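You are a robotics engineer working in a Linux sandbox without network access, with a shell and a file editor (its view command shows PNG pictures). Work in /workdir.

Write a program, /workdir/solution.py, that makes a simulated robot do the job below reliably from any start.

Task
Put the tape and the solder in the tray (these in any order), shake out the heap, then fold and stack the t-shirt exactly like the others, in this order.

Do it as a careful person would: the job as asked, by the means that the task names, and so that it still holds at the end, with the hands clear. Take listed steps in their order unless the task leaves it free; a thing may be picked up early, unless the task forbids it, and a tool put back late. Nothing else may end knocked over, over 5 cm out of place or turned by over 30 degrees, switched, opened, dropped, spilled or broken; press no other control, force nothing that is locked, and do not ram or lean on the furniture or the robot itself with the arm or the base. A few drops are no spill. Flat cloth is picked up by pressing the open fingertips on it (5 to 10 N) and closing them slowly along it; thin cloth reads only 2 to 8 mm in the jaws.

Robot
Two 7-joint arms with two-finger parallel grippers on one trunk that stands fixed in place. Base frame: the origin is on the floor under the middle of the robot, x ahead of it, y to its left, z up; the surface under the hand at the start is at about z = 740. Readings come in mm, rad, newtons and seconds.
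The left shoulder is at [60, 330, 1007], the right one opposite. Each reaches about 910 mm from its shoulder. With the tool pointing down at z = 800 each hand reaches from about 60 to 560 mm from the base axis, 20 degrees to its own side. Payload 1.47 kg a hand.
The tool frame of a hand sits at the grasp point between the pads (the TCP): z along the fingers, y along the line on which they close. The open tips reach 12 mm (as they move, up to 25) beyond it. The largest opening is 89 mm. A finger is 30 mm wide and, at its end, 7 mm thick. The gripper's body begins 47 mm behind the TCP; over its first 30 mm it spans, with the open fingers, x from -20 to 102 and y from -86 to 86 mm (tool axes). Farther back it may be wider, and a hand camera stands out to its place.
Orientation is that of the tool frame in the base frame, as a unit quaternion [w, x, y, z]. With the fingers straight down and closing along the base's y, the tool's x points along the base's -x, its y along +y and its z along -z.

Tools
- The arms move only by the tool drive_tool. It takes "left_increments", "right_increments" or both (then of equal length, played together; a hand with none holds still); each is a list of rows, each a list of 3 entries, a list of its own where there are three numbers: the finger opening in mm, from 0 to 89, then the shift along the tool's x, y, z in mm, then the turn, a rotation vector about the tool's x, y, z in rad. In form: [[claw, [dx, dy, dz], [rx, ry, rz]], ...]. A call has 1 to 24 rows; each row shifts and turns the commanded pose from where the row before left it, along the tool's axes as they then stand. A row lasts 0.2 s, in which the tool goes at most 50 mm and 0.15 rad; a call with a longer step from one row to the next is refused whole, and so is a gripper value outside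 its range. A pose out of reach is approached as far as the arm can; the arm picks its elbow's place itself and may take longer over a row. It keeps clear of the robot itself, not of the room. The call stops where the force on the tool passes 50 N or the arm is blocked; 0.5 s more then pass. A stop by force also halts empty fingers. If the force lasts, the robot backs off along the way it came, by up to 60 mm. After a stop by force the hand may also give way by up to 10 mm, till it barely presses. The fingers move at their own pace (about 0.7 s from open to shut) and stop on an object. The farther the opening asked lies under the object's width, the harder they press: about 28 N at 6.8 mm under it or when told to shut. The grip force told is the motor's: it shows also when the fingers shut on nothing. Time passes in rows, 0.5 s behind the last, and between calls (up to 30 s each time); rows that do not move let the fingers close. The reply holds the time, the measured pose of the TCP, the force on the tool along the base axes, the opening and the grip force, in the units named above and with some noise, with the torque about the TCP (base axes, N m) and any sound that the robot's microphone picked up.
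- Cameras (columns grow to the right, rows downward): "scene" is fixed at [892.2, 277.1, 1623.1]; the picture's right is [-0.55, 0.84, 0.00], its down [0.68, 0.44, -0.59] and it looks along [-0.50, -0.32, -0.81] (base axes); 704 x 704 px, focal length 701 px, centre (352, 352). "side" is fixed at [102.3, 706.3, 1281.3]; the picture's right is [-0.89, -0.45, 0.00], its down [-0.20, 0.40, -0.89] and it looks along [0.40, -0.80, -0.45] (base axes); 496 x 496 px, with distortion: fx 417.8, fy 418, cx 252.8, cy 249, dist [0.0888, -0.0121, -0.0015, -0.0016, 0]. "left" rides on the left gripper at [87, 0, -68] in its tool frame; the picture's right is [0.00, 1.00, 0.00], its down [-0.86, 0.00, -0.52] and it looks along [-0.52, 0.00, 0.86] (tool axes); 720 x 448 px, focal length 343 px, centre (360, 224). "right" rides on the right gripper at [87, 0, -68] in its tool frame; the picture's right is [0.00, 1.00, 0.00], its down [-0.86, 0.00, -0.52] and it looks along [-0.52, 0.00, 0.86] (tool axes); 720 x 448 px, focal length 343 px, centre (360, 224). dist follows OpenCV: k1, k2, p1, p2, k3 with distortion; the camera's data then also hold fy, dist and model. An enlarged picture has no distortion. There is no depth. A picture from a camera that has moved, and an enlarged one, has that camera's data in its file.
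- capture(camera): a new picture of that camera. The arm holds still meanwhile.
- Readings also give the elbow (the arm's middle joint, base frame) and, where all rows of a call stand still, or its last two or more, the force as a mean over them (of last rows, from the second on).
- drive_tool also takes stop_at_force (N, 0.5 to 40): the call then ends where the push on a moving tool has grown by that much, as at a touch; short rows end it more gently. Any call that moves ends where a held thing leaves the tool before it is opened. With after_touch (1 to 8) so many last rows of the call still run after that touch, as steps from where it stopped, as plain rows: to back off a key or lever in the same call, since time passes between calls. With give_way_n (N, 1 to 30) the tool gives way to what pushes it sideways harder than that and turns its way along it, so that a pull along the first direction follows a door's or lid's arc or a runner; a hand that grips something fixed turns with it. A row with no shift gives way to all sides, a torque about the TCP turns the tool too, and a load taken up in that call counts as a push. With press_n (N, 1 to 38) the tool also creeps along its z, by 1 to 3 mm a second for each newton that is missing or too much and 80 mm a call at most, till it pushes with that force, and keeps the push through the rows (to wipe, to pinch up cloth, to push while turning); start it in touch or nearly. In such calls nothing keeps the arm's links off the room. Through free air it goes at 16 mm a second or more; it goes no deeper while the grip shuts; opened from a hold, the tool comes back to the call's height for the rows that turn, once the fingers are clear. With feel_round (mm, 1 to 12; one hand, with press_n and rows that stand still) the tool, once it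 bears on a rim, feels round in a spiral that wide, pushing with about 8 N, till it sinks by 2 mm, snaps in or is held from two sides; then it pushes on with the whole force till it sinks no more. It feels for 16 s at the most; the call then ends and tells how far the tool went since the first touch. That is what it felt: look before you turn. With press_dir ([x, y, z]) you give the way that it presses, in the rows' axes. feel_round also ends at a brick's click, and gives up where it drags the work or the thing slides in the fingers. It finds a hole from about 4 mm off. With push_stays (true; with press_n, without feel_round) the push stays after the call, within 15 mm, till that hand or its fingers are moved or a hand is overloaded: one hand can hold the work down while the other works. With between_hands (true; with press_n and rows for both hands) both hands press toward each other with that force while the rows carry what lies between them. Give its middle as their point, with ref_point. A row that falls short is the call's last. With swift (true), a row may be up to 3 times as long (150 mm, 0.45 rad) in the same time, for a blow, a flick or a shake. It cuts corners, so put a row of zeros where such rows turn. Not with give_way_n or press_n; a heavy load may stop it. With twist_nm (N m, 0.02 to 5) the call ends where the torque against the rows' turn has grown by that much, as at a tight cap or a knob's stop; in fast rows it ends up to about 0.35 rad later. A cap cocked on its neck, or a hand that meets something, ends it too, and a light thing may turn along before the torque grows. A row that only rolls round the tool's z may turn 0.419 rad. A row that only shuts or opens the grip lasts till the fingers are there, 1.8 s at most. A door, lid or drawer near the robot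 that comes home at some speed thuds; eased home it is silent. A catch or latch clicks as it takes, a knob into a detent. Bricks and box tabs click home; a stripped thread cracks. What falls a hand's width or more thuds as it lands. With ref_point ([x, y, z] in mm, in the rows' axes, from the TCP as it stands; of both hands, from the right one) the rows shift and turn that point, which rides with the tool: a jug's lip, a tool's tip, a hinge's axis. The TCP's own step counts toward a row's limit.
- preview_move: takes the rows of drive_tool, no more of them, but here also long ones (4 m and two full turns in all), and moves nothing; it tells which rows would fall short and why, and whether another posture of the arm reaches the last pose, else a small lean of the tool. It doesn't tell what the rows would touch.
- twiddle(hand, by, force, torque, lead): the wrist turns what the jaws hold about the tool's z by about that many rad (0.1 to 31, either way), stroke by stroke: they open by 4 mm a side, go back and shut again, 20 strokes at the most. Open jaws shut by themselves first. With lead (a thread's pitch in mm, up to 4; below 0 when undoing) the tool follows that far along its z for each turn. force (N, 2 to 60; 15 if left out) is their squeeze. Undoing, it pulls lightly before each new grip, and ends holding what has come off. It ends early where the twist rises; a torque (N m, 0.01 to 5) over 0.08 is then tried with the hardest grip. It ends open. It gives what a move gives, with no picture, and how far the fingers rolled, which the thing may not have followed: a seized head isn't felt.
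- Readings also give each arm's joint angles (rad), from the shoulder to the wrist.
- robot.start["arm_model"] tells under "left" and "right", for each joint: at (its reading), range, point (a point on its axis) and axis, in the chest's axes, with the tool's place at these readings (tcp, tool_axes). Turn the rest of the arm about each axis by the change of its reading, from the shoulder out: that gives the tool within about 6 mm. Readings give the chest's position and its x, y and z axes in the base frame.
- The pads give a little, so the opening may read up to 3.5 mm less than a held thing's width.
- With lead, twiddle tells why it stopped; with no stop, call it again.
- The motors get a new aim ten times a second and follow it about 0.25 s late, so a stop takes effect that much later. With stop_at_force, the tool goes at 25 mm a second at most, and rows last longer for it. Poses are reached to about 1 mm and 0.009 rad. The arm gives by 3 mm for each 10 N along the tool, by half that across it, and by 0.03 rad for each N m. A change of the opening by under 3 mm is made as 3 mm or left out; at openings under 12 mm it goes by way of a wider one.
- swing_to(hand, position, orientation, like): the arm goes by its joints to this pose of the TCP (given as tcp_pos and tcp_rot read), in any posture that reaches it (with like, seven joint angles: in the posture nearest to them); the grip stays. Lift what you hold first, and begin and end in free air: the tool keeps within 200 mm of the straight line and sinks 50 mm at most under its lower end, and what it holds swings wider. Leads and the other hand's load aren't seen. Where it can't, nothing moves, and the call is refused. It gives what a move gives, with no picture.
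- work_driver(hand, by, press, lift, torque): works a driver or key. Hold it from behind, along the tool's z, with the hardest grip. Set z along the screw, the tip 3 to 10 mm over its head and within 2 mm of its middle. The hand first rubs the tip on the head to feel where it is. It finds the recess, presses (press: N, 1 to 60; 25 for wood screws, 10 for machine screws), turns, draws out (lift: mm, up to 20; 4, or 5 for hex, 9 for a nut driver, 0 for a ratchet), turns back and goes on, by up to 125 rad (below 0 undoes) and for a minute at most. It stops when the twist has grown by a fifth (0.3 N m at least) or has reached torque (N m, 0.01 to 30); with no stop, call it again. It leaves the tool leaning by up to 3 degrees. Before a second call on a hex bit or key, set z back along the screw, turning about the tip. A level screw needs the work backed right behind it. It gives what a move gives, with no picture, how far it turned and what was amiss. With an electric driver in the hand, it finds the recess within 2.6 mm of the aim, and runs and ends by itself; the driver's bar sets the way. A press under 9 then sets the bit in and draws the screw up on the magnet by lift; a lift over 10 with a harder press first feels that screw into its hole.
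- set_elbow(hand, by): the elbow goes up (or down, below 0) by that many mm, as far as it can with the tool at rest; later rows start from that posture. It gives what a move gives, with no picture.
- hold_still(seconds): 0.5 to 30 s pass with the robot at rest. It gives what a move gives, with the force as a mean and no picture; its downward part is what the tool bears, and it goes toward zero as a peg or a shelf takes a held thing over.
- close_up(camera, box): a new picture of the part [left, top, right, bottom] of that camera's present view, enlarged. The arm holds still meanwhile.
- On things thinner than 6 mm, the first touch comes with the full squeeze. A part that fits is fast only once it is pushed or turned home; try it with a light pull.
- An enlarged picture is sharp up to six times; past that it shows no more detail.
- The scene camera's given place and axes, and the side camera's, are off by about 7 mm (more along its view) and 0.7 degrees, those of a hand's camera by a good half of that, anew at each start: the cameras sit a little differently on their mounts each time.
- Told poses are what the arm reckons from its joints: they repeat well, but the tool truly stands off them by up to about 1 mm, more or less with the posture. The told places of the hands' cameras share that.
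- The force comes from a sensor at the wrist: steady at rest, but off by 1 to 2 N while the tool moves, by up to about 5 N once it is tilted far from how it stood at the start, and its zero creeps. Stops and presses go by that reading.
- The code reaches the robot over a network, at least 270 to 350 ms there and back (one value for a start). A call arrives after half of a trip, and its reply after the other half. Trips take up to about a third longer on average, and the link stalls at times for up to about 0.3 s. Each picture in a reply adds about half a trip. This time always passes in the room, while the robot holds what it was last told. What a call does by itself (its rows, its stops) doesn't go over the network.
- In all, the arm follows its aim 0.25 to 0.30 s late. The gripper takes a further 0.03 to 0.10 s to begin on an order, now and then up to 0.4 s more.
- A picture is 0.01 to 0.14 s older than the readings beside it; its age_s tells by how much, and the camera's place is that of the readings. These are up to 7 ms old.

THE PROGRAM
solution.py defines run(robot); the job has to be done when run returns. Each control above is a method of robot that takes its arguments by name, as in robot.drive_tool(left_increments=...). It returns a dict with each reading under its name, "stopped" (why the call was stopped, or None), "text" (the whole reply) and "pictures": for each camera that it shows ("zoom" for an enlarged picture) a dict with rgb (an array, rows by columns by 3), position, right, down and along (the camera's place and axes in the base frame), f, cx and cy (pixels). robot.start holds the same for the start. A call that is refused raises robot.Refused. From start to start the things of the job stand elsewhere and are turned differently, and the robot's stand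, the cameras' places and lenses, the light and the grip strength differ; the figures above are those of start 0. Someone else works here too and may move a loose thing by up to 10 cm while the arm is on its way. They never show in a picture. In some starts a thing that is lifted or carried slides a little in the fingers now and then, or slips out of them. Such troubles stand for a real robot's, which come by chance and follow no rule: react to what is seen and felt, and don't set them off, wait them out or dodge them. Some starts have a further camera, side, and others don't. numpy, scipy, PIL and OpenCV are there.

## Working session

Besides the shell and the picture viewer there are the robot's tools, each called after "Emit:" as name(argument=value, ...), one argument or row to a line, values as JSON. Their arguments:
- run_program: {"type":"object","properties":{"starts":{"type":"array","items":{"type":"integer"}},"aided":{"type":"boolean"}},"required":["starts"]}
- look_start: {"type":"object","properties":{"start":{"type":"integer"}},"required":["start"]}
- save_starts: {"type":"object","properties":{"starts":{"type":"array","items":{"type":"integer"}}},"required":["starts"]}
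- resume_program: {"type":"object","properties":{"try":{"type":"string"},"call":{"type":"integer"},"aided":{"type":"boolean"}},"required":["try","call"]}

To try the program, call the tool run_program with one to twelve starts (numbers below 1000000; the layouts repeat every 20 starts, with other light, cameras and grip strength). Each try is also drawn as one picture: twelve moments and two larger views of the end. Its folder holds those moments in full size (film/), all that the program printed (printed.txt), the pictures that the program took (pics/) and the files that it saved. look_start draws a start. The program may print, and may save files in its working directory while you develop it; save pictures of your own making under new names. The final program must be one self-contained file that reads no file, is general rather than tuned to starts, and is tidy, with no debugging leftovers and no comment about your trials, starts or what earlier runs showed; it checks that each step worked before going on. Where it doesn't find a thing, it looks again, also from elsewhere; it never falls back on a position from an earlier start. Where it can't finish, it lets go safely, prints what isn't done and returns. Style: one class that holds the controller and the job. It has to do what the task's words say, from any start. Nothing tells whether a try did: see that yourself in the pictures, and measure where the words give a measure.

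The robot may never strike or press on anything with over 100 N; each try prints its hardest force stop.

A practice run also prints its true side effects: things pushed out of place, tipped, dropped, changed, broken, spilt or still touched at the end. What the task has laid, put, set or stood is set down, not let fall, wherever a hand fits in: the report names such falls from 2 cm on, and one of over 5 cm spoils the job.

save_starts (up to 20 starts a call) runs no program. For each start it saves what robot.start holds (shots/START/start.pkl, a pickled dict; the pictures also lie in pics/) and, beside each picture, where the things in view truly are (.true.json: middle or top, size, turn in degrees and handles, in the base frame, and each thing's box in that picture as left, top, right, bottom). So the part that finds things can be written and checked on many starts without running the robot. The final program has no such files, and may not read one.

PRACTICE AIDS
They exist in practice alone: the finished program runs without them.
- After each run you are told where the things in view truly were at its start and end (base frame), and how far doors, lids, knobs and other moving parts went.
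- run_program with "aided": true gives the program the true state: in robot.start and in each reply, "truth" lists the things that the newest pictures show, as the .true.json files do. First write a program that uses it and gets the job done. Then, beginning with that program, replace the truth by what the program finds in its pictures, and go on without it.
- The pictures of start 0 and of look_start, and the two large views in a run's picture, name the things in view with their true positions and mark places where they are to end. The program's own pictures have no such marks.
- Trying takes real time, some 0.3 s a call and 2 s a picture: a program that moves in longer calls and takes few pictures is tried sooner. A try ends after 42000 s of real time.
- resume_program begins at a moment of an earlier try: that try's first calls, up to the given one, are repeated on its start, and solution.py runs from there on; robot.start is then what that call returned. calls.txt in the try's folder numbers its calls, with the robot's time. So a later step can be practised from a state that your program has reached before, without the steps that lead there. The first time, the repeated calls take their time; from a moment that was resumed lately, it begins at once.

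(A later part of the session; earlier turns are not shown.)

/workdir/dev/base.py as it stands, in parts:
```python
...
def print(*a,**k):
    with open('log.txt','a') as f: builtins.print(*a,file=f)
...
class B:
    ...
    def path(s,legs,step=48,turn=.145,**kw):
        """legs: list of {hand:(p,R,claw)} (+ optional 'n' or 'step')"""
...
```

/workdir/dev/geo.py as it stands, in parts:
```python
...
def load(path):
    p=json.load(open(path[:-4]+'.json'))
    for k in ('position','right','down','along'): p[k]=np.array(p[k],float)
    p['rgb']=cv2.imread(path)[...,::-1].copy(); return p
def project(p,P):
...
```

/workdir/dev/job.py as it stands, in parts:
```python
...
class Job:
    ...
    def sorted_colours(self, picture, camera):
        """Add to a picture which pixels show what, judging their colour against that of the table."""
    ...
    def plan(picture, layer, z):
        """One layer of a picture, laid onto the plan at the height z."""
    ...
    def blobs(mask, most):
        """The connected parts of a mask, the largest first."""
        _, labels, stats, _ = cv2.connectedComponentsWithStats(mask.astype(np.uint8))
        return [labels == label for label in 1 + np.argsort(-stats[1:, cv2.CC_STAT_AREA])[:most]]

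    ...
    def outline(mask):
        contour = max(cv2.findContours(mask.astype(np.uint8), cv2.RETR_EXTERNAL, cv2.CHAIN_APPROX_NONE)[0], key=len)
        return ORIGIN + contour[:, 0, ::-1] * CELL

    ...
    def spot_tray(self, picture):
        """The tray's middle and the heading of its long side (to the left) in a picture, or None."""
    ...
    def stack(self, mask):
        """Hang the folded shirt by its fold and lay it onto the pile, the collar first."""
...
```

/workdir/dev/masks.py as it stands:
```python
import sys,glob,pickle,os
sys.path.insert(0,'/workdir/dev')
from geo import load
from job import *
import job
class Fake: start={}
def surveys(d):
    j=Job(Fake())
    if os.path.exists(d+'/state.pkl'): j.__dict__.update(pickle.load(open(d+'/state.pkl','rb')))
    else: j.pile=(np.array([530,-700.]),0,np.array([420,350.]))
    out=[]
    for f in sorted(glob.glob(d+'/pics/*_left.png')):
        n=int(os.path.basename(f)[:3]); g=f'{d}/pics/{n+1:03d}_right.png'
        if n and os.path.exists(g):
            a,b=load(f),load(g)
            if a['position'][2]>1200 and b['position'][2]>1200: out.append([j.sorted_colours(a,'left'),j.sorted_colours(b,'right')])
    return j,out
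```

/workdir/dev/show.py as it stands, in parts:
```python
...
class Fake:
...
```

View /tmp/a.png

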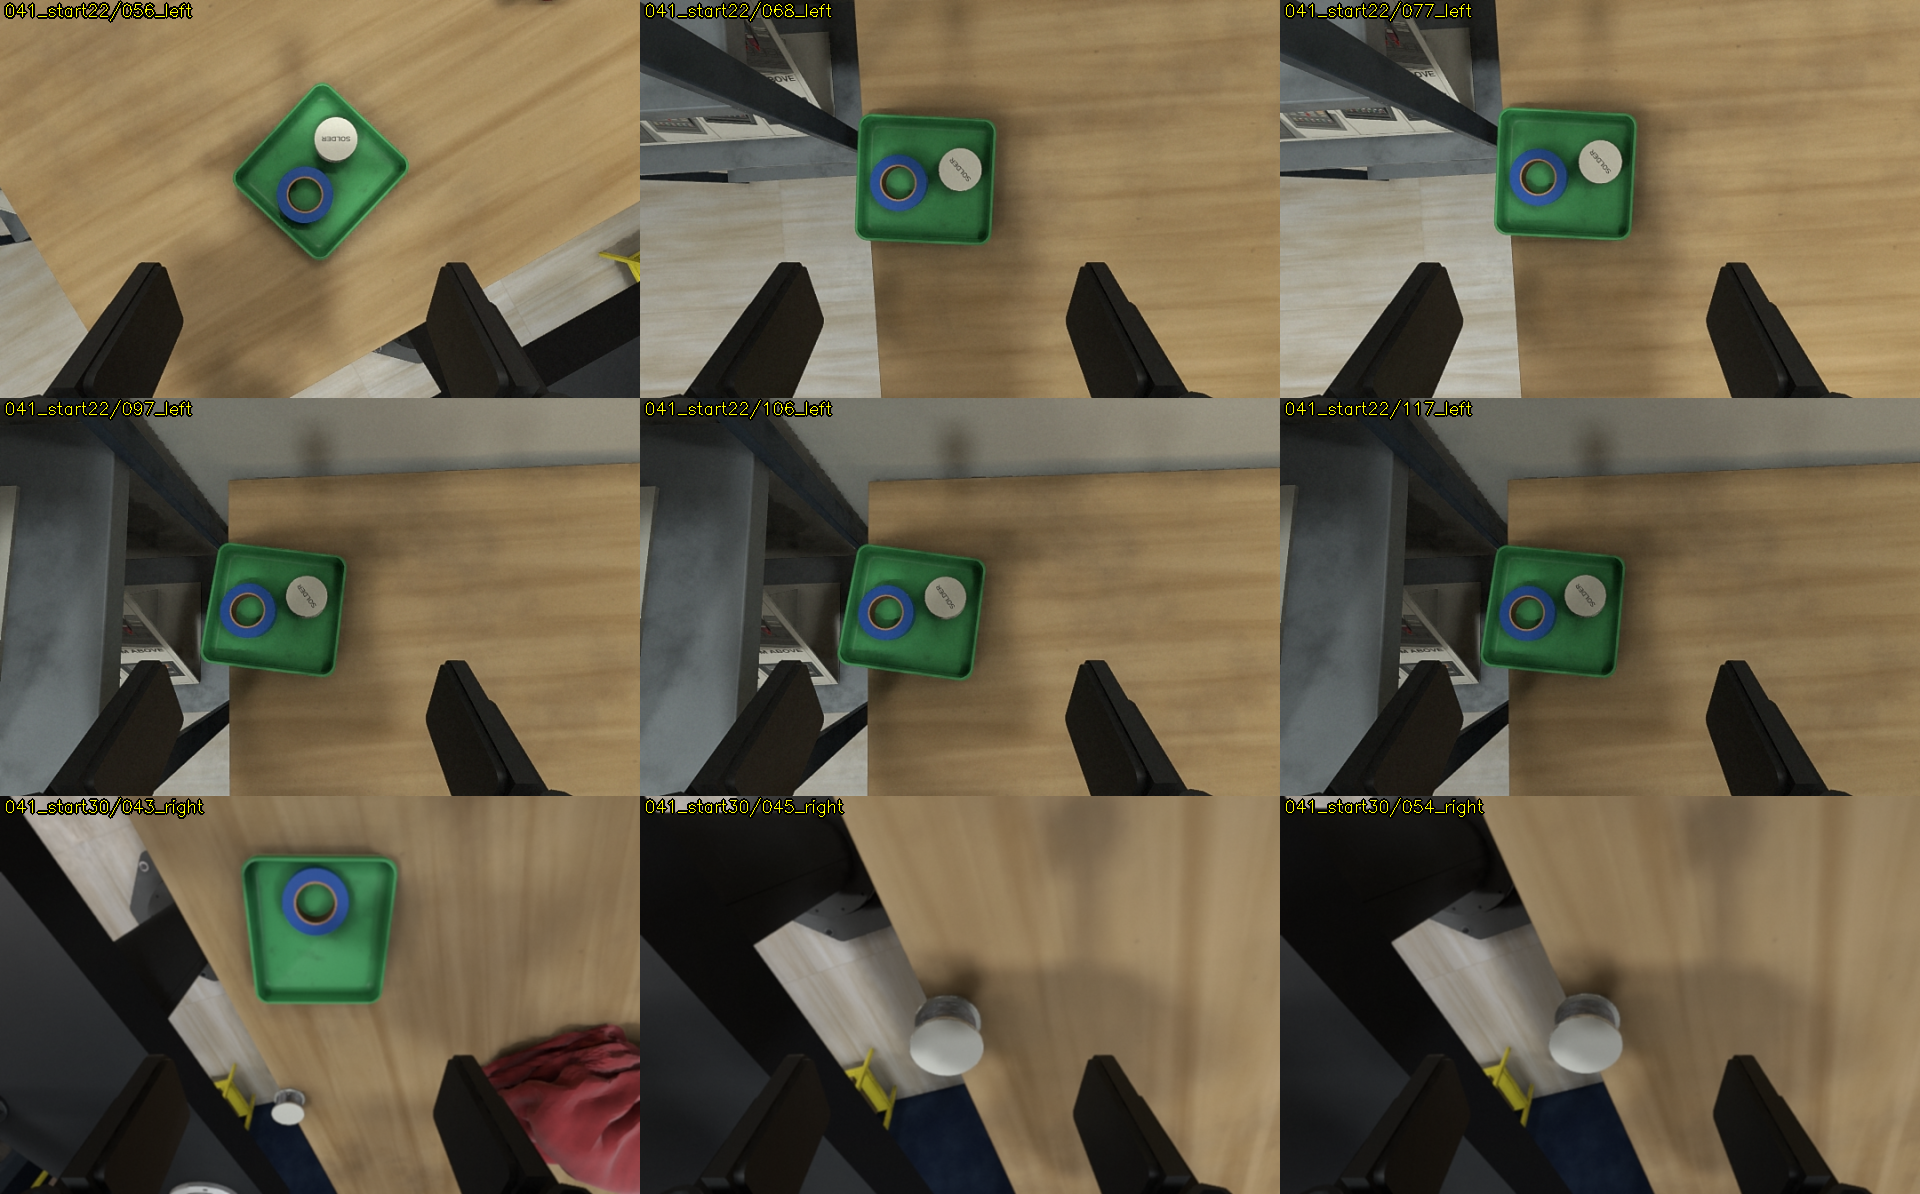

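```bash
cd /workdir; cat > /tmp/t1.py <<'E'
import sys; sys.path.insert(0,'/workdir/dev')
from dataset import *
j=Job(Fake()); ims=[]
for f in ['runs/041_start22/pics/%s_left.png'%k for k in ('056','068','077','097','106','117')]:
    p=j.sorted_colours(load(f),'left'); print(f,j.spot_tray(p))
    b=j.blobs(j.plan(p,'tray',TABLE+24)>.5,1)[0]; print(cv2.minAreaRect(j.outline(b).astype(np.float32)))
    im=p['rgb'][...,::-1].copy(); im[p['tray']]=(255,0,255); ims.append(im)
    light=np.log(cv2.GaussianBlur(p['rgb'].astype(np.float32),(0,0),.8)+6); c=np.stack([light[...,0]-light[...,1],light[...,2]-light[...,1],light[...,1]],-1)-j.wood['left']
    t=p['tray']; print(np.percentile(c[t],[1,10,50,90,99],axis=0).round(2).T.tolist())
cv2.imwrite('/tmp/a.png',np.vstack([np.hstack(ims[:3]),np.hstack(ims[3:])]))
E
python3 /tmp/t1.py; cat dev/dataset.py | head -30
```

```text
runs/041_start22/pics/056_left.png (array([481.00357056,  93.18862152]), 107.35402488708496)
((481.0035705566406, 93.1886215209961), (123.36653900146484, 133.38858032226562), 17.35402488708496)
[[-1.08, -1.0, -0.85, -0.75, -0.54], [-0.3, -0.24, -0.16, -0.11, 0.06], [-1.16, -0.58, -0.21, 0.07, 0.16]]
runs/041_start22/pics/068_left.png (array([731.27526855, 326.66122437]), 84.0938491821289)
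((731.2752685546875, 326.6612243652344), (136.03268432617188, 123.82197570800781), 84.0938491821289)
[[-1.06, -1.0, -0.88, -0.77, -0.55], [-0.32, -0.25, -0.18, -0.12, 0.09], [-1.04, -0.59, -0.27, -0.11, 0.04]]
runs/041_start22/pics/077_left.png (array([731.58380127, 327.08685303]), 83.92753601074219)
((731.5838012695312, 327.08685302734375), (136.37937927246094, 124.27745819091797), 83.92753601074219)
[[-1.05, -0.99, -0.87, -0.77, -0.55], [-0.32, -0.25, -0.18, -0.12, 0.09], [-1.05, -0.6, -0.27, -0.09, 0.05]]
runs/041_start22/pics/097_left.png (array([937.91937256, 338.36193848]), 80.7538833618164)
((937.9193725585938, 338.3619384765625), (135.7479248046875, 124.95970916748047), 80.7538833618164)
[[-1.11, -1.01, -0.9, -0.78, -0.55], [-0.38, -0.25, -0.19, -0.12, 0.1], [-1.16, -0.66, -0.29, -0.06, 0.05]]
runs/041_start22/pics/106_left.png (array([937.62719727, 339.77740479]), 79.91940307617188)
((937.627197265625, 339.77740478515625), (135.78211975097656, 124.49246215820312), 79.91940307617188)
[[-1.08, -1.0, -0.9, -0.78, -0.54], [-0.38, -0.25, -0.19, -0.12, 0.1], [-1.21, -0.66, -0.29, -0.06, 0.05]]
runs/041_start22/pics/117_left.png (array([935.94006348, 338.57998657]), 81.8698959350586)
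((935.9400634765625, 338.5799865722656), (134.63311767578125, 124.73363494873047), 81.8698959350586)
[[-1.11, -1.02, -0.91, -0.78, -0.55], [-0.38, -0.26, -0.19, -0.12, 0.1], [-1.18, -0.66, -0.29, -0.06, 0.06]]
"""labelled surveys: run, k, mask, letters mask, truth -> dev/data.pkl (incremental)"""
import sys,re,ast; sys.path.insert(0,'/workdir/dev')
from masks import *
import show
F='/workdir/dev/data.pkl'
def load_all(): return pickle.load(open(F,'rb')) if os.path.exists(F) else []
un=lambda m:np.unpackbits(m)[:PLAN.shape[0]*PLAN.shape[1]].reshape(PLAN.shape[:2])>0
if __name__=='__main__':
    D=load_all(); done={d['run'] for d in D}
    for run in sys.argv[1:]:
        run=run.rstrip('/').split('/')[-1]
        if run in done or not os.path.exists(f'runs/{run}/log.txt'): continue
        labs=[];truth=None;caps=[];last=''
        for l in open(f'runs/{run}/log.txt'):
            if 'own_corners' in l: truth=ast.literal_eval(l.strip())
            elif 'capture' in l: caps.append('left' if 'left' in l else 'right')
            elif re.match(r'\d+ \w+/',l):
                m=re.search(r'(shake_loose|lay_out|drape|draw_out|fold_side|fold_hem|set_down)/let_go',l)
                if m: last=m.group(1)
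                if 'survey' not in l: caps=[]
            elif l.startswith('   mask'):
                if caps[-2:]==['left','right']: labs.append((int(l.split()[1]),int(l.split()[3]),truth,last)); last=''
                caps=[]
        j,S=surveys('runs/'+run)
        if not os.path.exists(f'runs/{run}/state.pkl'): continue
        first=[l for l in open(f'runs/{run}/log.txt') if l.startswith('   pile [')]
        if first:
            n=[float(x) for x in re.findall(r'-?\d+\.?\d*',first[0])[:5]]; j.pile=(np.array(n[:2]),n[2],np.array(n[3:5]))
        print(run,len(labs),len(S))
        if len(labs)!=len(S): continue
```

View /tmp/a.png

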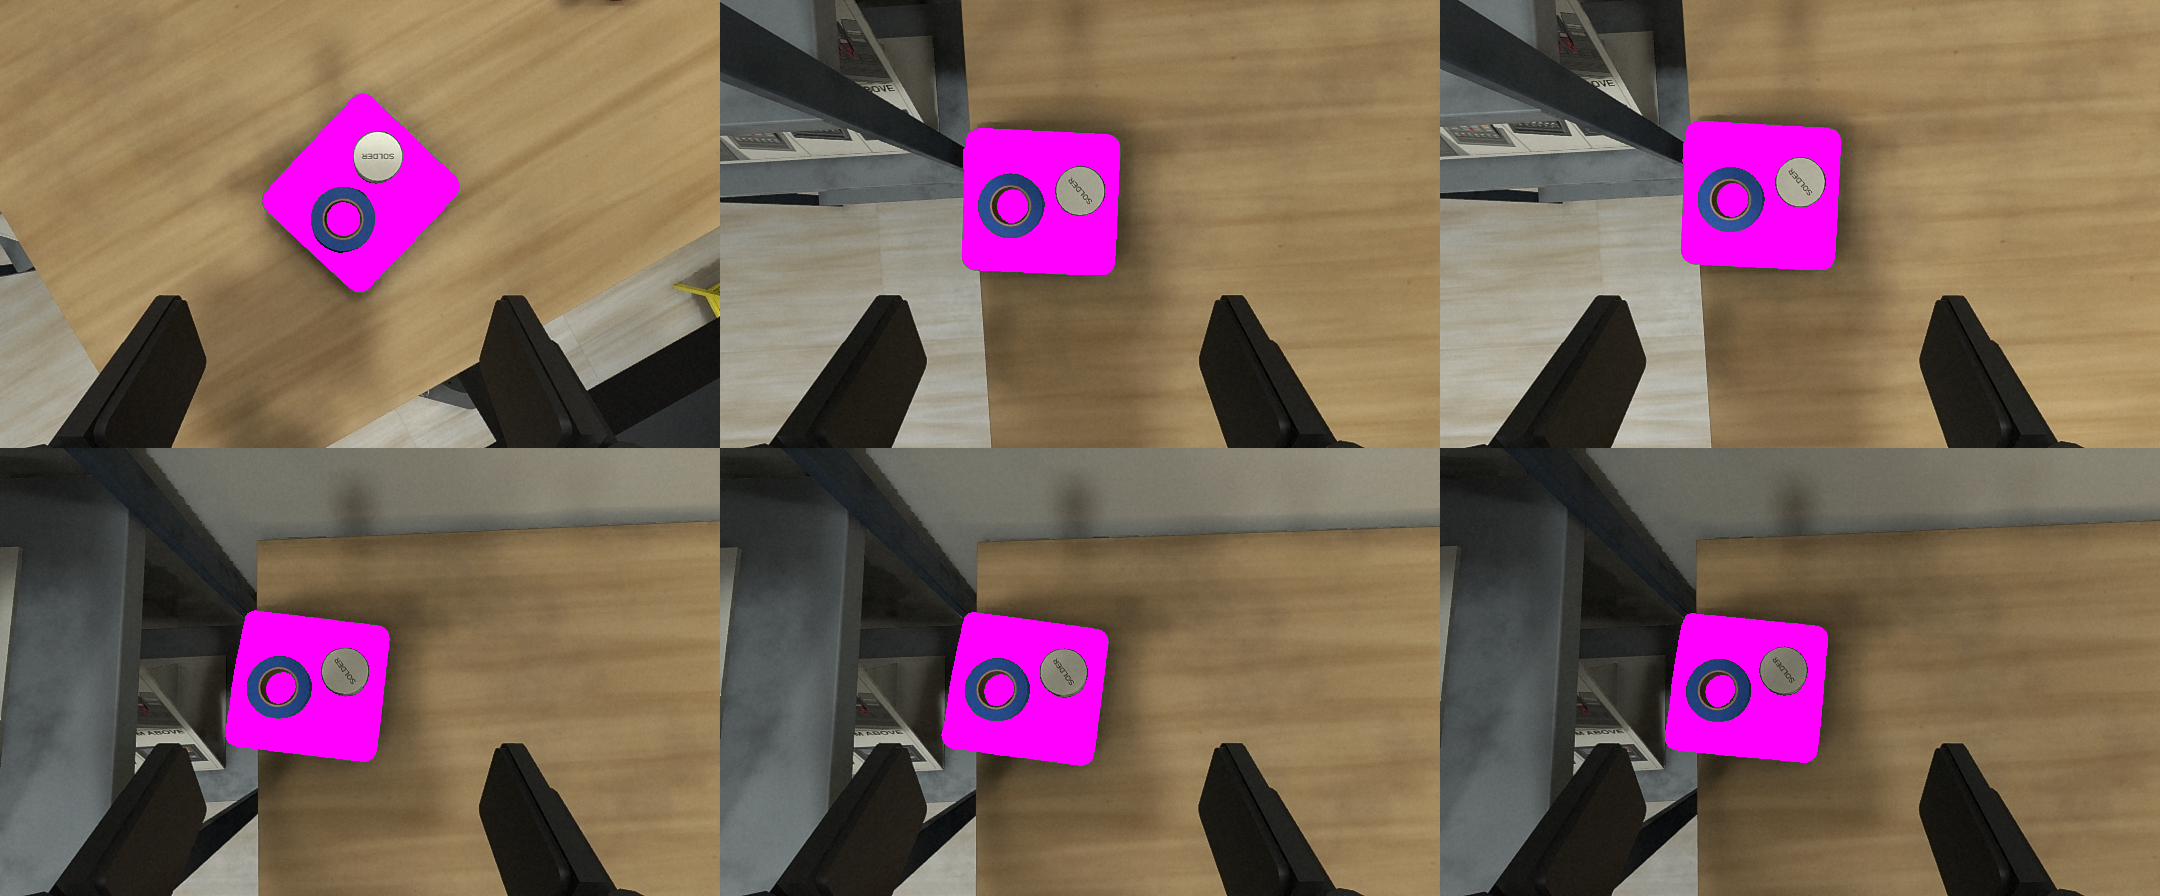

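```bash
cd /workdir; ls shots | tr '\n' ' '; ls shots/0 shots/0/pics 2>/dev/null | head -30; cat runs/041_start22/pics/068_left.json | head -50 | tr -d '\n '; echo; cat dev/geo.py | head -30
cat > /tmp/t2.py <<'E'
import sys; sys.path.insert(0,'/workdir/dev')
from dataset import *
ims=[]
for d in sorted(glob.glob('runs/041_*')):
    row=[]
    for h in HANDS:
        p=load(f'{d}/pics/000_{h}.png'); row.append(cv2.resize(p['rgb'][...,::-1],None,fx=.45,fy=.45)); print(d,h,p['rgb'].shape,round(p['f'],1),p['cx'],p['cy'])
    ims.append(np.hstack(row))
cv2.imwrite('/tmp/a.png',np.vstack([np.hstack(ims[k:k+3]) for k in range(0,12,3)]))
E
python3 /tmp/t2.py
```

```text
0 1 10 11 12 13 14 15 16 17 18 19 2 3 4 5 6 7 8 9 shots/0:
pics
start.pkl

shots/0/pics:
000_left.json
000_left.png
000_left.true.json
000_right.json
000_right.png
000_right.true.json
000_scene.json
000_scene.png
000_scene.true.json
000_side.json
000_side.png
000_side.true.json
{"position":[715.2,292.0,1062.1],"right":[-0.0575,-0.9983,-0.0017],"down":[-0.9982,0.0575,0.0166],"along":[-0.0165,0.0027,-0.9999],"f":342.8,"cx":360.0,"cy":224.0,"age_s":0.03}
import numpy as np, cv2, json, pickle
def load(path):
    p=json.load(open(path[:-4]+'.json'))
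    for k in ('position','right','down','along'): p[k]=np.array(p[k],float)
    p['rgb']=cv2.imread(path)[...,::-1].copy(); return p
def project(p,P):
    d=np.asarray(P,float)-p['position']; z=d@p['along']
    x=(d@p['right'])/z; y=(d@p['down'])/z
    if 'dist' in p:
        k1,k2,p1,p2,k3=p['dist']; r=x*x+y*y; g=1+k1*r+k2*r*r+k3*r**3
        x,y=x*g+2*p1*x*y+p2*(r+2*x*x), y*g+p1*(r+2*y*y)+2*p2*x*y
    u=p['f']*x+p['cx']; v=p.get('fy',p['f'])*y+p['cy']
    u=np.where(z>1,u,-1e4)
    return np.stack([u,v],-1)
def back(p,u,v,z):
    d=p['along']+p['right']*(u-p['cx'])/p['f']+p['down']*(v-p['cy'])/p['f']
    return p['position']+d*(z-p['position'][2])/d[2]
def ortho(p,z=740,x0=150,x1=1150,y0=-1000,y1=500,s=2.0,grid=True):
    xs=np.arange(x1,x0,-s); ys=np.arange(y1,y0,-s)
    X,Y=np.meshgrid(xs,ys,indexing='ij')
    uv=project(p,np.stack([X,Y,np.full_like(X,z)],-1)).astype(np.float32)
    im=cv2.remap(p['rgb'],uv[...,0]-.5,uv[...,1]-.5,cv2.INTER_LINEAR)[...,::-1].copy()
    if grid:
        for x in range(int(np.ceil(x0/100))*100,x1,100):
            r=int((x1-x)/s); im[r,::3]=255; cv2.putText(im,str(x),(2,r-2),0,.4,(0,255,255),1)
        for y in range(int(np.ceil(y0/100))*100,y1,100):
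            c=min(int((y1-y)/s),im.shape[1]-1); im[::3,c]=255; cv2.putText(im,str(y),(c+2,12),0,.4,(0,255,255),1)
    return im
runs/041_start20 left (448, 720, 3) 342.8 360.0 224.0
runs/041_start20 right (448, 720, 3) 342.8 360.0 224.0
runs/041_start21 left (448, 720, 3) 342.8 360.0 224.0
runs/041_start21 right (448, 720, 3) 342.8 360.0 224.0
runs/041_start22 left (448, 720, 3) 342.8 360.0 224.0
runs/041_start22 right (448, 720, 3) 342.8 360.0 224.0
runs/041_start23 left (448, 720, 3) 342.8 360.0 224.0
runs/041_start23 right (448, 720, 3) 342.8 360.0 224.0
runs/041_start27 left (448, 720, 3) 342.8 360.0 224.0
runs/041_start27 right (448, 720, 3) 342.8 360.0 224.0
runs/041_start28 left (448, 720, 3) 342.8 360.0 224.0
runs/041_start28 right (448, 720, 3) 342.8 360.0 224.0
runs/041_start30 left (448, 720, 3) 342.8 360.0 224.0
runs/041_start30 right (448, 720, 3) 342.8 360.0 224.0
runs/041_start32 left (448, 720, 3) 342.8 360.0 224.0
runs/041_start32 right (448, 720, 3) 342.8 360.0 224.0
runs/041_start33 left (448, 720, 3) 342.8 360.0 224.0
runs/041_start33 right (448, 720, 3) 342.8 360.0 224.0
runs/041_start34 left (448, 720, 3) 342.8 360.0 224.0
runs/041_start34 right (448, 720, 3) 342.8 360.0 224.0
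runs/041_start36 left (448, 720, 3) 342.8 360.0 224.0
runs/041_start36 right (448, 720, 3) 342.8 360.0 224.0
runs/041_start39 left (448, 720, 3) 342.8 360.0 224.0
runs/041_start39 right (448, 720, 3) 342.8 360.0 224.0
```

View /tmp/a.png

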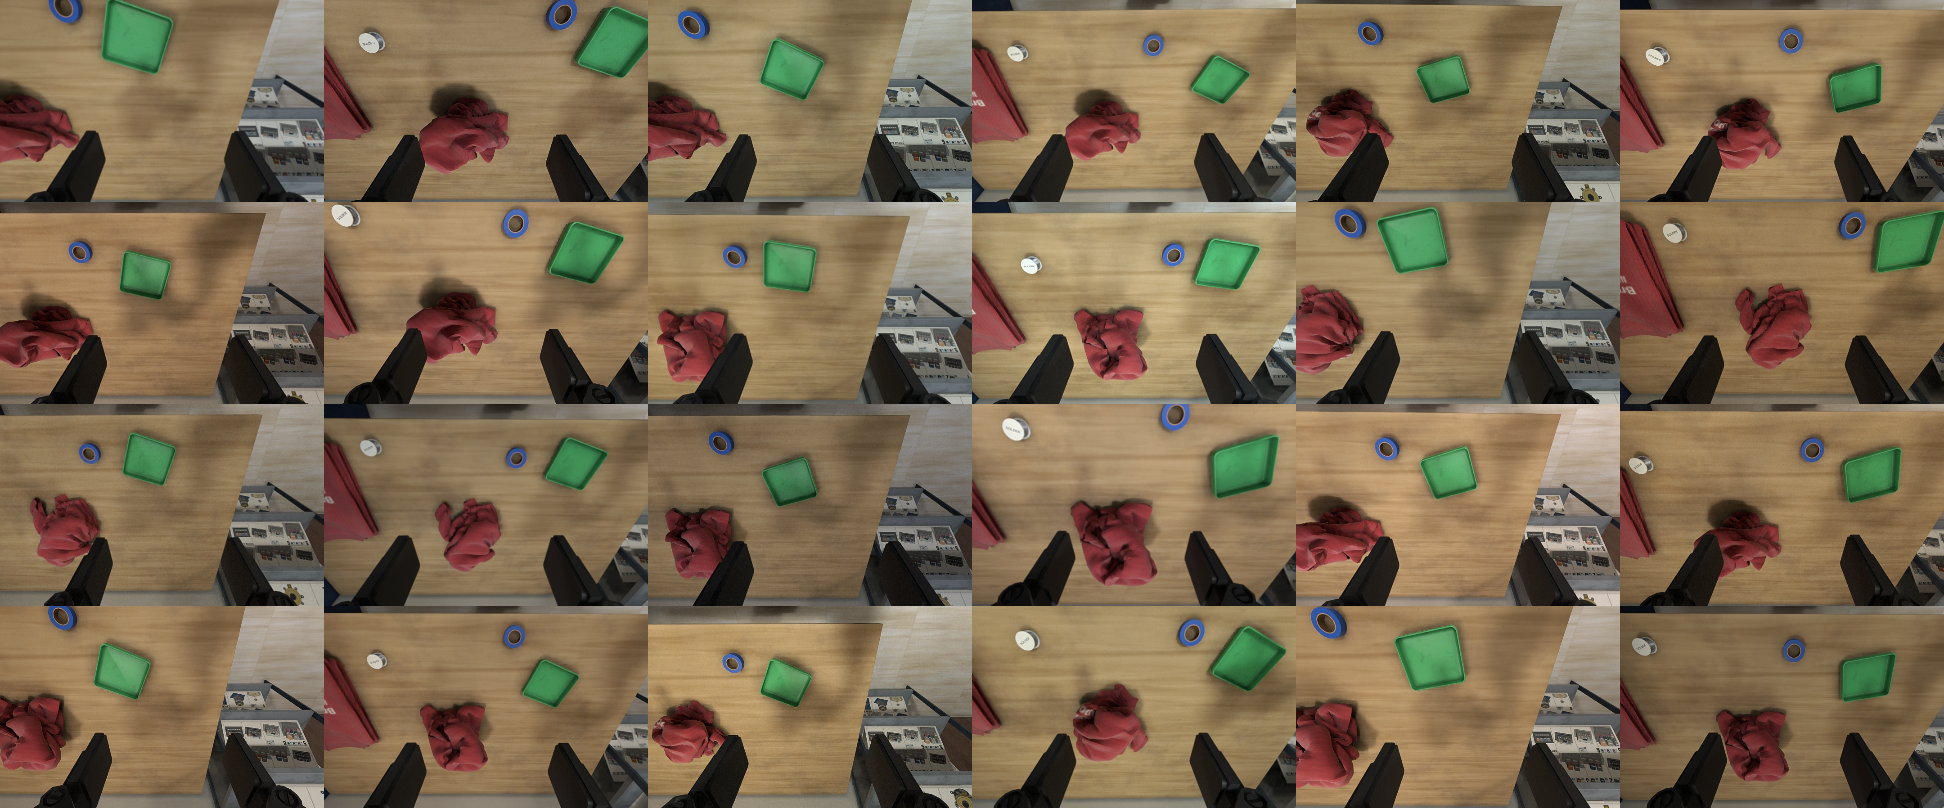

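```bash
cd /workdir; cat > /tmp/t3.py <<'E'
import sys,json,re; sys.path.insert(0,'/workdir/dev')
from dataset import *
import geo
def tips(j,p):
    g=cv2.GaussianBlur(p['rgb'].astype(np.float32),(0,0),.8)[...,0]
    out=[]
    for c in (205,515):
        w=g[250:330,c-60:c+60]; 
        m=w<0.45*np.median(w[:20]); bs=j.blobs(m,1)
        if not bs: return None
        b=bs[0]; r=np.argwhere(b); top=r[:,0].min()
        if top<5: return None
        s=r[r[:,0]<top+8]; out.append([s[:,1].mean()+c-60,s[:,0].mean()+250])
    return np.array(out)
truth={20:(410,95),21:(475,119),22:(475,88),23:(442,77),27:(406,91),28:(404,90),30:(399,81),32:(454,84),33:(431,117),34:(472,78),36:(449,113),39:(437,100)}
R=[]
def add(name,j,p,true):
    t=tips(j,p); s=j.spot_tray(p)
    if t is None or s is None: print(name,'none',t is None,s is None); return
    P=at(true,764); M=at(s[0],764); d=(P-p['position'])@p['along']
    e=(geo.project(p,M)-geo.project(p,P))*d/p['f']; uv=geo.project(p,P)
    R.append([*t.mean(0),t[1,0]-t[0,0],t[1,1]-t[0,1],*e,d,*uv]); print(name,np.round(R[-1],1).tolist())
for k,true in truth.items():
    d=f'runs/041_start{k}'
    j=Job(Fake()); fs=sorted(glob.glob(d+'/pics/*_right.png')); add(f'{k}r',j,j.sorted_colours(load(fs[2]),'right'),true)
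    fs=sorted(glob.glob(d+'/pics/*_left.png'))
    if len(fs)>1: add(f'{k}l',j,j.sorted_colours(load(fs[1]),'left'),true)
pickle.dump(np.array(R),open('/tmp/R.pkl','wb'))
R=np.array(R)
for c,name in ((4,'right'),(5,'down')):
    A=np.c_[np.ones(len(R)),R[:,c-4]-R[:,c-4].mean()]; k=np.linalg.lstsq(A,R[:,c],rcond=None)[0]; print(name,R[:,c-4].mean(),k,R[:,c].std(),(R[:,c]-A@k).std())
print(R.mean(0),R.std(0))
E
python3 /tmp/t3.py
```

```text
20r none True False
20l none True False
21r none True False
21l [364.3, 302.4, 302.8, -1.0, 2.7, 5.2, 297.6, 360.0, 197.2]
22r [347.9, 283.6, 312.8, 44.5, -3.6, 4.1, 266.2, 367.0, 158.8]
22l [340.5, 299.9, 343.8, 0.0, -8.0, -2.7, 296.8, 354.5, 196.4]
23r none True False
23l [369.1, 296.8, 324.9, -6.3, 2.4, 3.5, 297.3, 361.0, 196.0]
27r none True False
27l none True False
28r [361.7, 301.1, 344.3, -0.5, 1.6, -1.5, 264.8, 361.9, 156.4]
28l none True False
30r none True False
32r none True False
32l [373.9, 308.7, 343.6, -2.2, 5.2, 3.5, 296.2, 359.2, 192.3]
33r [356.7, 294.5, 327.8, 0.7, 0.8, 1.5, 264.4, 360.7, 152.5]
33l [361.3, 292.8, 328.0, -12.2, 0.5, -0.7, 295.8, 360.7, 198.0]
34r none True False
34l [372.1, 285.9, 301.9, -0.0, 4.0, -0.2, 297.2, 358.7, 194.6]
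36r [354.7, 278.8, 316.6, 14.3, -2.4, -3.0, 267.6, 356.2, 162.8]
36l [352.5, 290.1, 326.0, -1.5, -2.3, -3.2, 297.9, 362.1, 191.8]
39r [363.7, 285.9, 312.1, 0.0, 1.0, -4.0, 266.5, 355.5, 157.7]
39l [370.8, 300.2, 324.7, -15.3, 5.0, 1.4, 296.6, 364.8, 194.3]
right 360.71081900573154 [0.53280694 0.36746666] 3.617375829896863 0.8436816124420421
down 293.9062806771102 [0.30296618 0.1523478 ] 2.9951684718907305 2.7113013444594416
[3.60710819e+02 2.93906281e+02 3.23795466e+02 1.58443843e+00
 5.32806941e-01 3.02966182e-01 2.84993378e+02 3.60172282e+02
 1.80672492e+02] [ 9.57260762  8.35420521 13.82165718 14.08877233  3.61737583  2.99516847
 15.13072264  3.3838439  18.38569045]
```

```bash
cd /workdir; cat > /tmp/t4.py <<'E'
import sys,json,re; sys.path.insert(0,'/workdir/dev')
from dataset import *
import geo
def tips(j,ps,dbg=None):
    light=cv2.GaussianBlur(np.max([p['rgb'].max(2) for p in ps],0).astype(np.float32),(0,0),1)
    out=[]
    for c in (198,522):
        w=light[240:340,c-70:c+70]
        b=j.blobs(ndimage.binary_opening(w<0.5*np.median(w[:20]),iterations=2),1)
        if not b: return None
        r=np.argwhere(b[0]); s=r[r[:,0]<r[:,0].min()+6]; out.append(s.mean(0)[::-1]+[c-70+.5,240+.5])
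        if dbg is not None:
            im=cv2.cvtColor(w.astype(np.uint8),cv2.COLOR_GRAY2BGR); cv2.circle(im,tuple(s.mean(0)[::-1].astype(int).tolist()),2,(0,0,255),-1); dbg.append(im)
    return np.array(out)
truth={20:(410,95),21:(475,119),22:(475,88),23:(442,77),27:(406,91),28:(404,90),30:(399,81),32:(454,84),33:(431,117),34:(472,78),36:(449,113),39:(437,100)}
R=[];dbg=[]
def add(name,j,p,t,true):
    s=j.spot_tray(p)
    if t is None or s is None: print(name,'none',t is None,s is None); return
    P=at(true,764); M=at(s[0],764); d=(P-p['position'])@p['along']
    e=(geo.project(p,M)-geo.project(p,P))*d/p['f']
    n=(t-[360,224])/p['f']; dep=96/(n[1,0]-n[0,0]); T=np.array([*n.mean(0),1])*dep
    b=j.blobs(j.plan(p,'tray',TABLE+24)>.5,1)[0]; sz=np.sqrt(ndimage.binary_fill_holes(b).sum()*4)
    ray=(geo.project(p,P)-[360,224])/p['f']
    R.append([*T,*e,sz,d,*ray,t[1,1]-t[0,1]]); print(name,np.round(R[-1],1).tolist())
for k,true in truth.items():
    d=f'runs/041_start{k}'
    j=Job(Fake()); fs=sorted(glob.glob(d+'/pics/*_right.png')); add(f'{k}r',j,j.sorted_colours(load(fs[2]),'right'),tips(j,[load(f) for f in fs[:2]],dbg),true)
    fs=sorted(glob.glob(d+'/pics/*_left.png'))
    if len(fs)>1: add(f'{k}l',j,j.sorted_colours(load(fs[1]),'left'),tips(j,[load(f) for f in fs[:3:2]],dbg),true)
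R=np.array(R); print(R.mean(0).round(1),R.std(0).round(1))
for c,name in ((0,'right'),(1,'down')):
    x=R[:,c]-(R[:,2]-R[:,2].mean())*R[:,7+c]
    A=np.c_[np.ones(len(R)),x]; k=np.linalg.lstsq(A,R[:,3+c],rcond=None)[0]; print(name,k,R[:,3+c].std(),(R[:,3+c]-A@k).std(),'unit slope',(R[:,3+c]-x).mean(),(R[:,3+c]-x).std())
print('size',np.polyfit(R[:,2]-R[:,2].mean(),(R[:,5]/R[:,5].mean()-1)*R[:,6],1),np.corrcoef(R[:,2],R[:,5])[0,1],R[:,5].mean())
while len(dbg)%8: dbg.append(dbg[0]*0)
cv2.imwrite('/tmp/a.png',np.vstack([np.hstack(dbg[k:k+8]) for k in range(0,len(dbg),8)]))
E
python3 /tmp/t4.py
```

```text
20r [-0.3, 22.4, 97.4, 0.1, -0.5, 127.2, 268.4, 0.0, -0.2, -1.0]
20l [2.5, 19.9, 98.9, 3.6, -0.4, 124.6, 297.0, 0.0, -0.1, -2.3]
21r [-0.4, 21.9, 97.8, 0.7, 0.7, 126.8, 263.6, 0.0, -0.2, -3.0]
21l [1.5, 24.6, 108.4, 2.7, 5.2, 121.4, 297.6, -0.0, -0.1, -1.0]
22r [-1.8, 25.4, 109.1, -3.6, 4.1, 123.5, 266.2, 0.0, -0.2, 3.1]
22l [-5.3, 21.0, 95.5, -8.0, -2.7, 127.6, 296.8, -0.0, -0.1, 0.0]
23r [-1.9, 18.9, 105.6, -0.3, -1.4, 122.7, 266.1, -0.0, -0.2, 2.0]
23l [2.4, 21.6, 102.0, 2.4, 3.5, 124.1, 297.3, 0.0, -0.1, -5.3]
27r [0.5, 20.8, 96.6, -0.8, -1.6, 126.9, 266.2, 0.0, -0.2, -1.0]
27l [1.0, 21.4, 101.8, -0.2, 1.9, 123.8, 296.5, 0.0, -0.1, -0.7]
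28r [1.8, 21.7, 97.7, 1.6, -1.5, 126.5, 264.8, 0.0, -0.2, -0.0]
28l [-3.6, 20.3, 110.5, -0.0, -1.4, 123.6, 296.6, 0.0, -0.1, -8.6]
30r [-3.0, 20.0, 95.5, -3.8, -3.6, 127.2, 271.0, 0.0, -0.2, -1.0]
32r [-3.2, 19.8, 109.7, -2.3, -0.2, 120.4, 264.3, -0.0, -0.2, 1.0]
32l [3.9, 23.4, 95.7, 5.2, 3.5, 126.3, 296.2, -0.0, -0.1, -1.1]
33r [-0.0, 20.6, 101.9, 0.8, 1.5, 124.5, 264.4, 0.0, -0.2, 2.0]
33l [0.5, 21.3, 99.9, 0.5, -0.7, 124.8, 295.8, 0.0, -0.1, -2.1]
34r [0.9, 23.7, 97.4, 0.6, 1.9, 127.5, 266.0, 0.0, -0.2, 0.4]
34l [4.0, 19.4, 108.7, 4.0, -0.2, 121.0, 297.2, -0.0, -0.1, 0.0]
36r [-0.9, 19.1, 104.9, -2.4, -3.0, 122.6, 267.6, -0.0, -0.2, -2.0]
36l [-2.2, 19.1, 100.8, -2.3, -3.2, 125.1, 297.9, 0.0, -0.1, -1.1]
39r [1.2, 18.8, 105.1, 1.0, -4.0, 122.4, 266.5, -0.0, -0.2, 0.0]
39l [3.6, 23.7, 100.2, 5.0, 1.4, 125.9, 296.6, 0.0, -0.1, -4.1]
[ 1.000e-01  2.120e+01  1.018e+02  2.000e-01 -0.000e+00  1.246e+02
  2.809e+02  0.000e+00 -1.000e-01 -1.100e+00] [ 2.5  1.8  4.9  3.   2.5  2.2 15.4  0.   0.1  2.5]
right [0.141662 1.088618] 2.998175375757225 1.3038490421184288 unit slope 0.14657620346039688 1.3222420623643263
down [-23.53718144   1.10665203] 2.511430065847191 1.3957724528679385 unit slope -21.27123673961234 1.4102012232866448
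size [-0.88973345 -0.02553751] -0.9021163227852715 124.62000857455081
```

View /tmp/a.png

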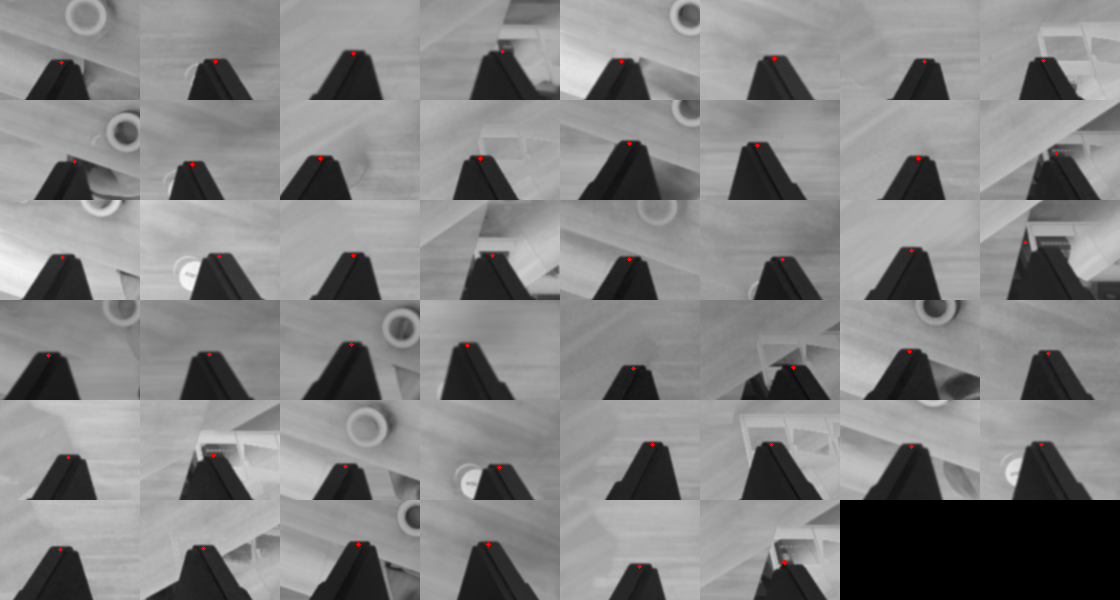

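```bash
cd /workdir; grep -B3 -A8 "tray: the fingers" runs/041_start36/log.txt runs/037_start1/log.txt -h | cut -c1-220 | sed 's/stopped in row . (left hand): the force on the tool changed by as much as was as/STOP/'
```

```text
59 capture {'camera': 'left'} +1
60 run/slide_tray 4 r106(+2) c108.7  l[699,257,805] w27.5 F[1,0,0] q[0.1,0.6,0.1,2.1,0.4,-0.3,-0.4] 
61 run/slide_tray 3 r108(+2) c111.1 STOP l[699,258,783] w27.5 F[0,-1,1] q[0.1,0.7,0.2,2.1,0.4,-0.3,-0.4] 
## tray: the fingers met something
62 run/slide_tray 3 r110(+2) c113.0  l[641,264,852] w19.5 F[1,0,0] q[0.0,0.4,0.2,2.3,0.4,-0.3,-0.4] 
63 slide_tray/find_tray 7 r112(+2) c115.3  l[560,231,1060] w19.5 F[1,0,0] q[0.6,-0.4,-0.4,2.4,-0.5,0.4,0.5] 
64 find_tray/swing 0 r114(+2) c117.7  l[560,230,1060] w19.5 F[0,0,0] q[0.5,-0.2,-0.3,2.1,-0.2,0.8,0.4] 
65 slide_tray/find_tray 4 r116(+2) c119.4  l[676,294,961] w88.8 F[1,-1,1] q[0.4,0.2,-0.3,2.0,0.2,0.4,-0.1] 
66 capture {'camera': 'left'} +1
67 run/slide_tray 4 r118(+2) c121.9  l[704,258,804] w27.5 F[1,0,0] q[0.1,0.6,0.1,2.1,0.4,-0.2,-0.4] 
68 run/slide_tray 3 r120(+2) c124.1 STOP l[705,258,785] w27.5 F[1,0,0] q[0.1,0.7,0.1,2.0,0.4,-0.3,-0.4] 
## tray: the fingers met something
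69 run/slide_tray 3 r122(+2) c126.6  l[648,263,855] w19.5 F[1,0,0] q[0.1,0.4,0.1,2.3,0.4,-0.2,-0.4] 
70 slide_tray/find_tray 7 r124(+2) c129.1  l[559,230,1060] w19.5 F[1,0,0] q[0.6,-0.3,-0.4,2.4,-0.5,0.4,0.5] 
71 find_tray/swing 0 r126(+2) c131.5  l[560,230,1060] w19.5 F[0,0,0] q[0.7,-0.2,-0.4,2.1,-0.3,0.8,0.4] 
72 slide_tray/find_tray 4 r128(+2) c134.2  l[675,295,961] w88.3 F[1,0,0] q[0.5,0.2,-0.5,2.0,0.2,0.4,-0.2] 
73 capture {'camera': 'left'} +1
74 run/slide_tray 4 r131(+2) c136.8  l[695,260,805] w28.5 F[1,0,0] q[0.1,0.6,0.2,2.1,0.5,-0.3,-0.5] 
75 run/slide_tray 3 r133(+2) c139.6  l[695,259,774] w28.5 F[1,0,0] q[-0.0,0.7,0.2,2.1,0.5,-0.3,-0.5] 
76 run/slide_tray 1 r135(+2) c141.2  l[694,259,774] w2.9 F[0,0,0] q[-0.0,0.7,0.2,2.1,0.5,-0.3,-0.5] 
--
65 capture {'camera': 'left'} +1
66 run/slide_tray 4 r99(+1) c114.0  l[699,263,806] w27.6 F[1,0,-1] q[0.0,0.6,0.1,2.1,0.4,-0.3,-0.4] 
67 run/slide_tray 4 r102(+2) c116.4 STOP l[700,264,780] w27.6 F[0,0,1] q[0.0,0.7,0.2,2.1,0.4,-0.3,-0.4] 
## tray: the fingers met something
68 run/slide_tray 3 r104(+2) c118.9  l[642,270,848] w19.5 F[0,1,-1] q[-0.0,0.4,0.2,2.3,0.4,-0.3,-0.4] 
69 slide_tray/find_tray 7 r106(+2) c121.2  l[559,230,1061] w19.5 F[1,0,0] q[0.5,-0.3,-0.3,2.4,-0.4,0.4,0.4] 
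70 find_tray/swing 0 r107(+1) c122.7  l[561,230,1060] w19.5 F[0,0,0] q[0.6,-0.2,-0.3,2.1,-0.2,0.8,0.4] 
71 slide_tray/find_tray 4 r108(+2) c125.1  l[675,295,960] w88.7 F[0,0,-1] q[0.4,0.2,-0.4,2.0,0.2,0.4,-0.1] 
72 capture {'camera': 'left'} +1
73 run/slide_tray 4 r111(+2) c128.1  l[702,263,805] w27.9 F[0,0,0] q[0.0,0.6,0.2,2.1,0.4,-0.2,-0.5] 
74 run/slide_tray 3 r113(+2) c130.4 STOP l[705,262,783] w27.6 F[0,0,0] q[0.0,0.7,0.2,2.0,0.4,-0.3,-0.4] 
## tray: the fingers met something
75 run/slide_tray 3 r116(+2) c132.8  l[647,269,852] w19.5 F[0,1,0] q[-0.0,0.4,0.2,2.3,0.4,-0.2,-0.4] 
76 slide_tray/find_tray 7 r117(+2) c135.2  l[560,231,1060] w19.5 F[0,1,-1] q[0.5,-0.3,-0.3,2.4,-0.4,0.4,0.4] 
77 find_tray/swing 0 r118(+1) c136.7  l[560,230,1060] w19.5 F[0,0,0] q[0.5,-0.2,-0.3,2.1,-0.2,0.8,0.4] 
78 slide_tray/find_tray 4 r120(+1) c138.4  l[676,295,961] w88.3 F[0,0,0] q[0.4,0.2,-0.3,2.0,0.1,0.4,-0.1] 
79 capture {'camera': 'left'} +1
80 run/slide_tray 4 r122(+1) c140.7  l[693,264,802] w28.5 F[0,0,-1] q[0.0,0.6,0.2,2.1,0.4,-0.3,-0.4] 
81 run/slide_tray 3 r123(+1) c142.7  l[694,265,776] w28.5 F[0,0,0] q[-0.0,0.7,0.2,2.1,0.4,-0.3,-0.4] 
82 run/slide_tray 1 r125(+2) c144.2  l[694,265,777] w2.8 F[0,0,0] q[-0.0,0.7,0.2,2.1,0.4,-0.3,-0.4] 
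```

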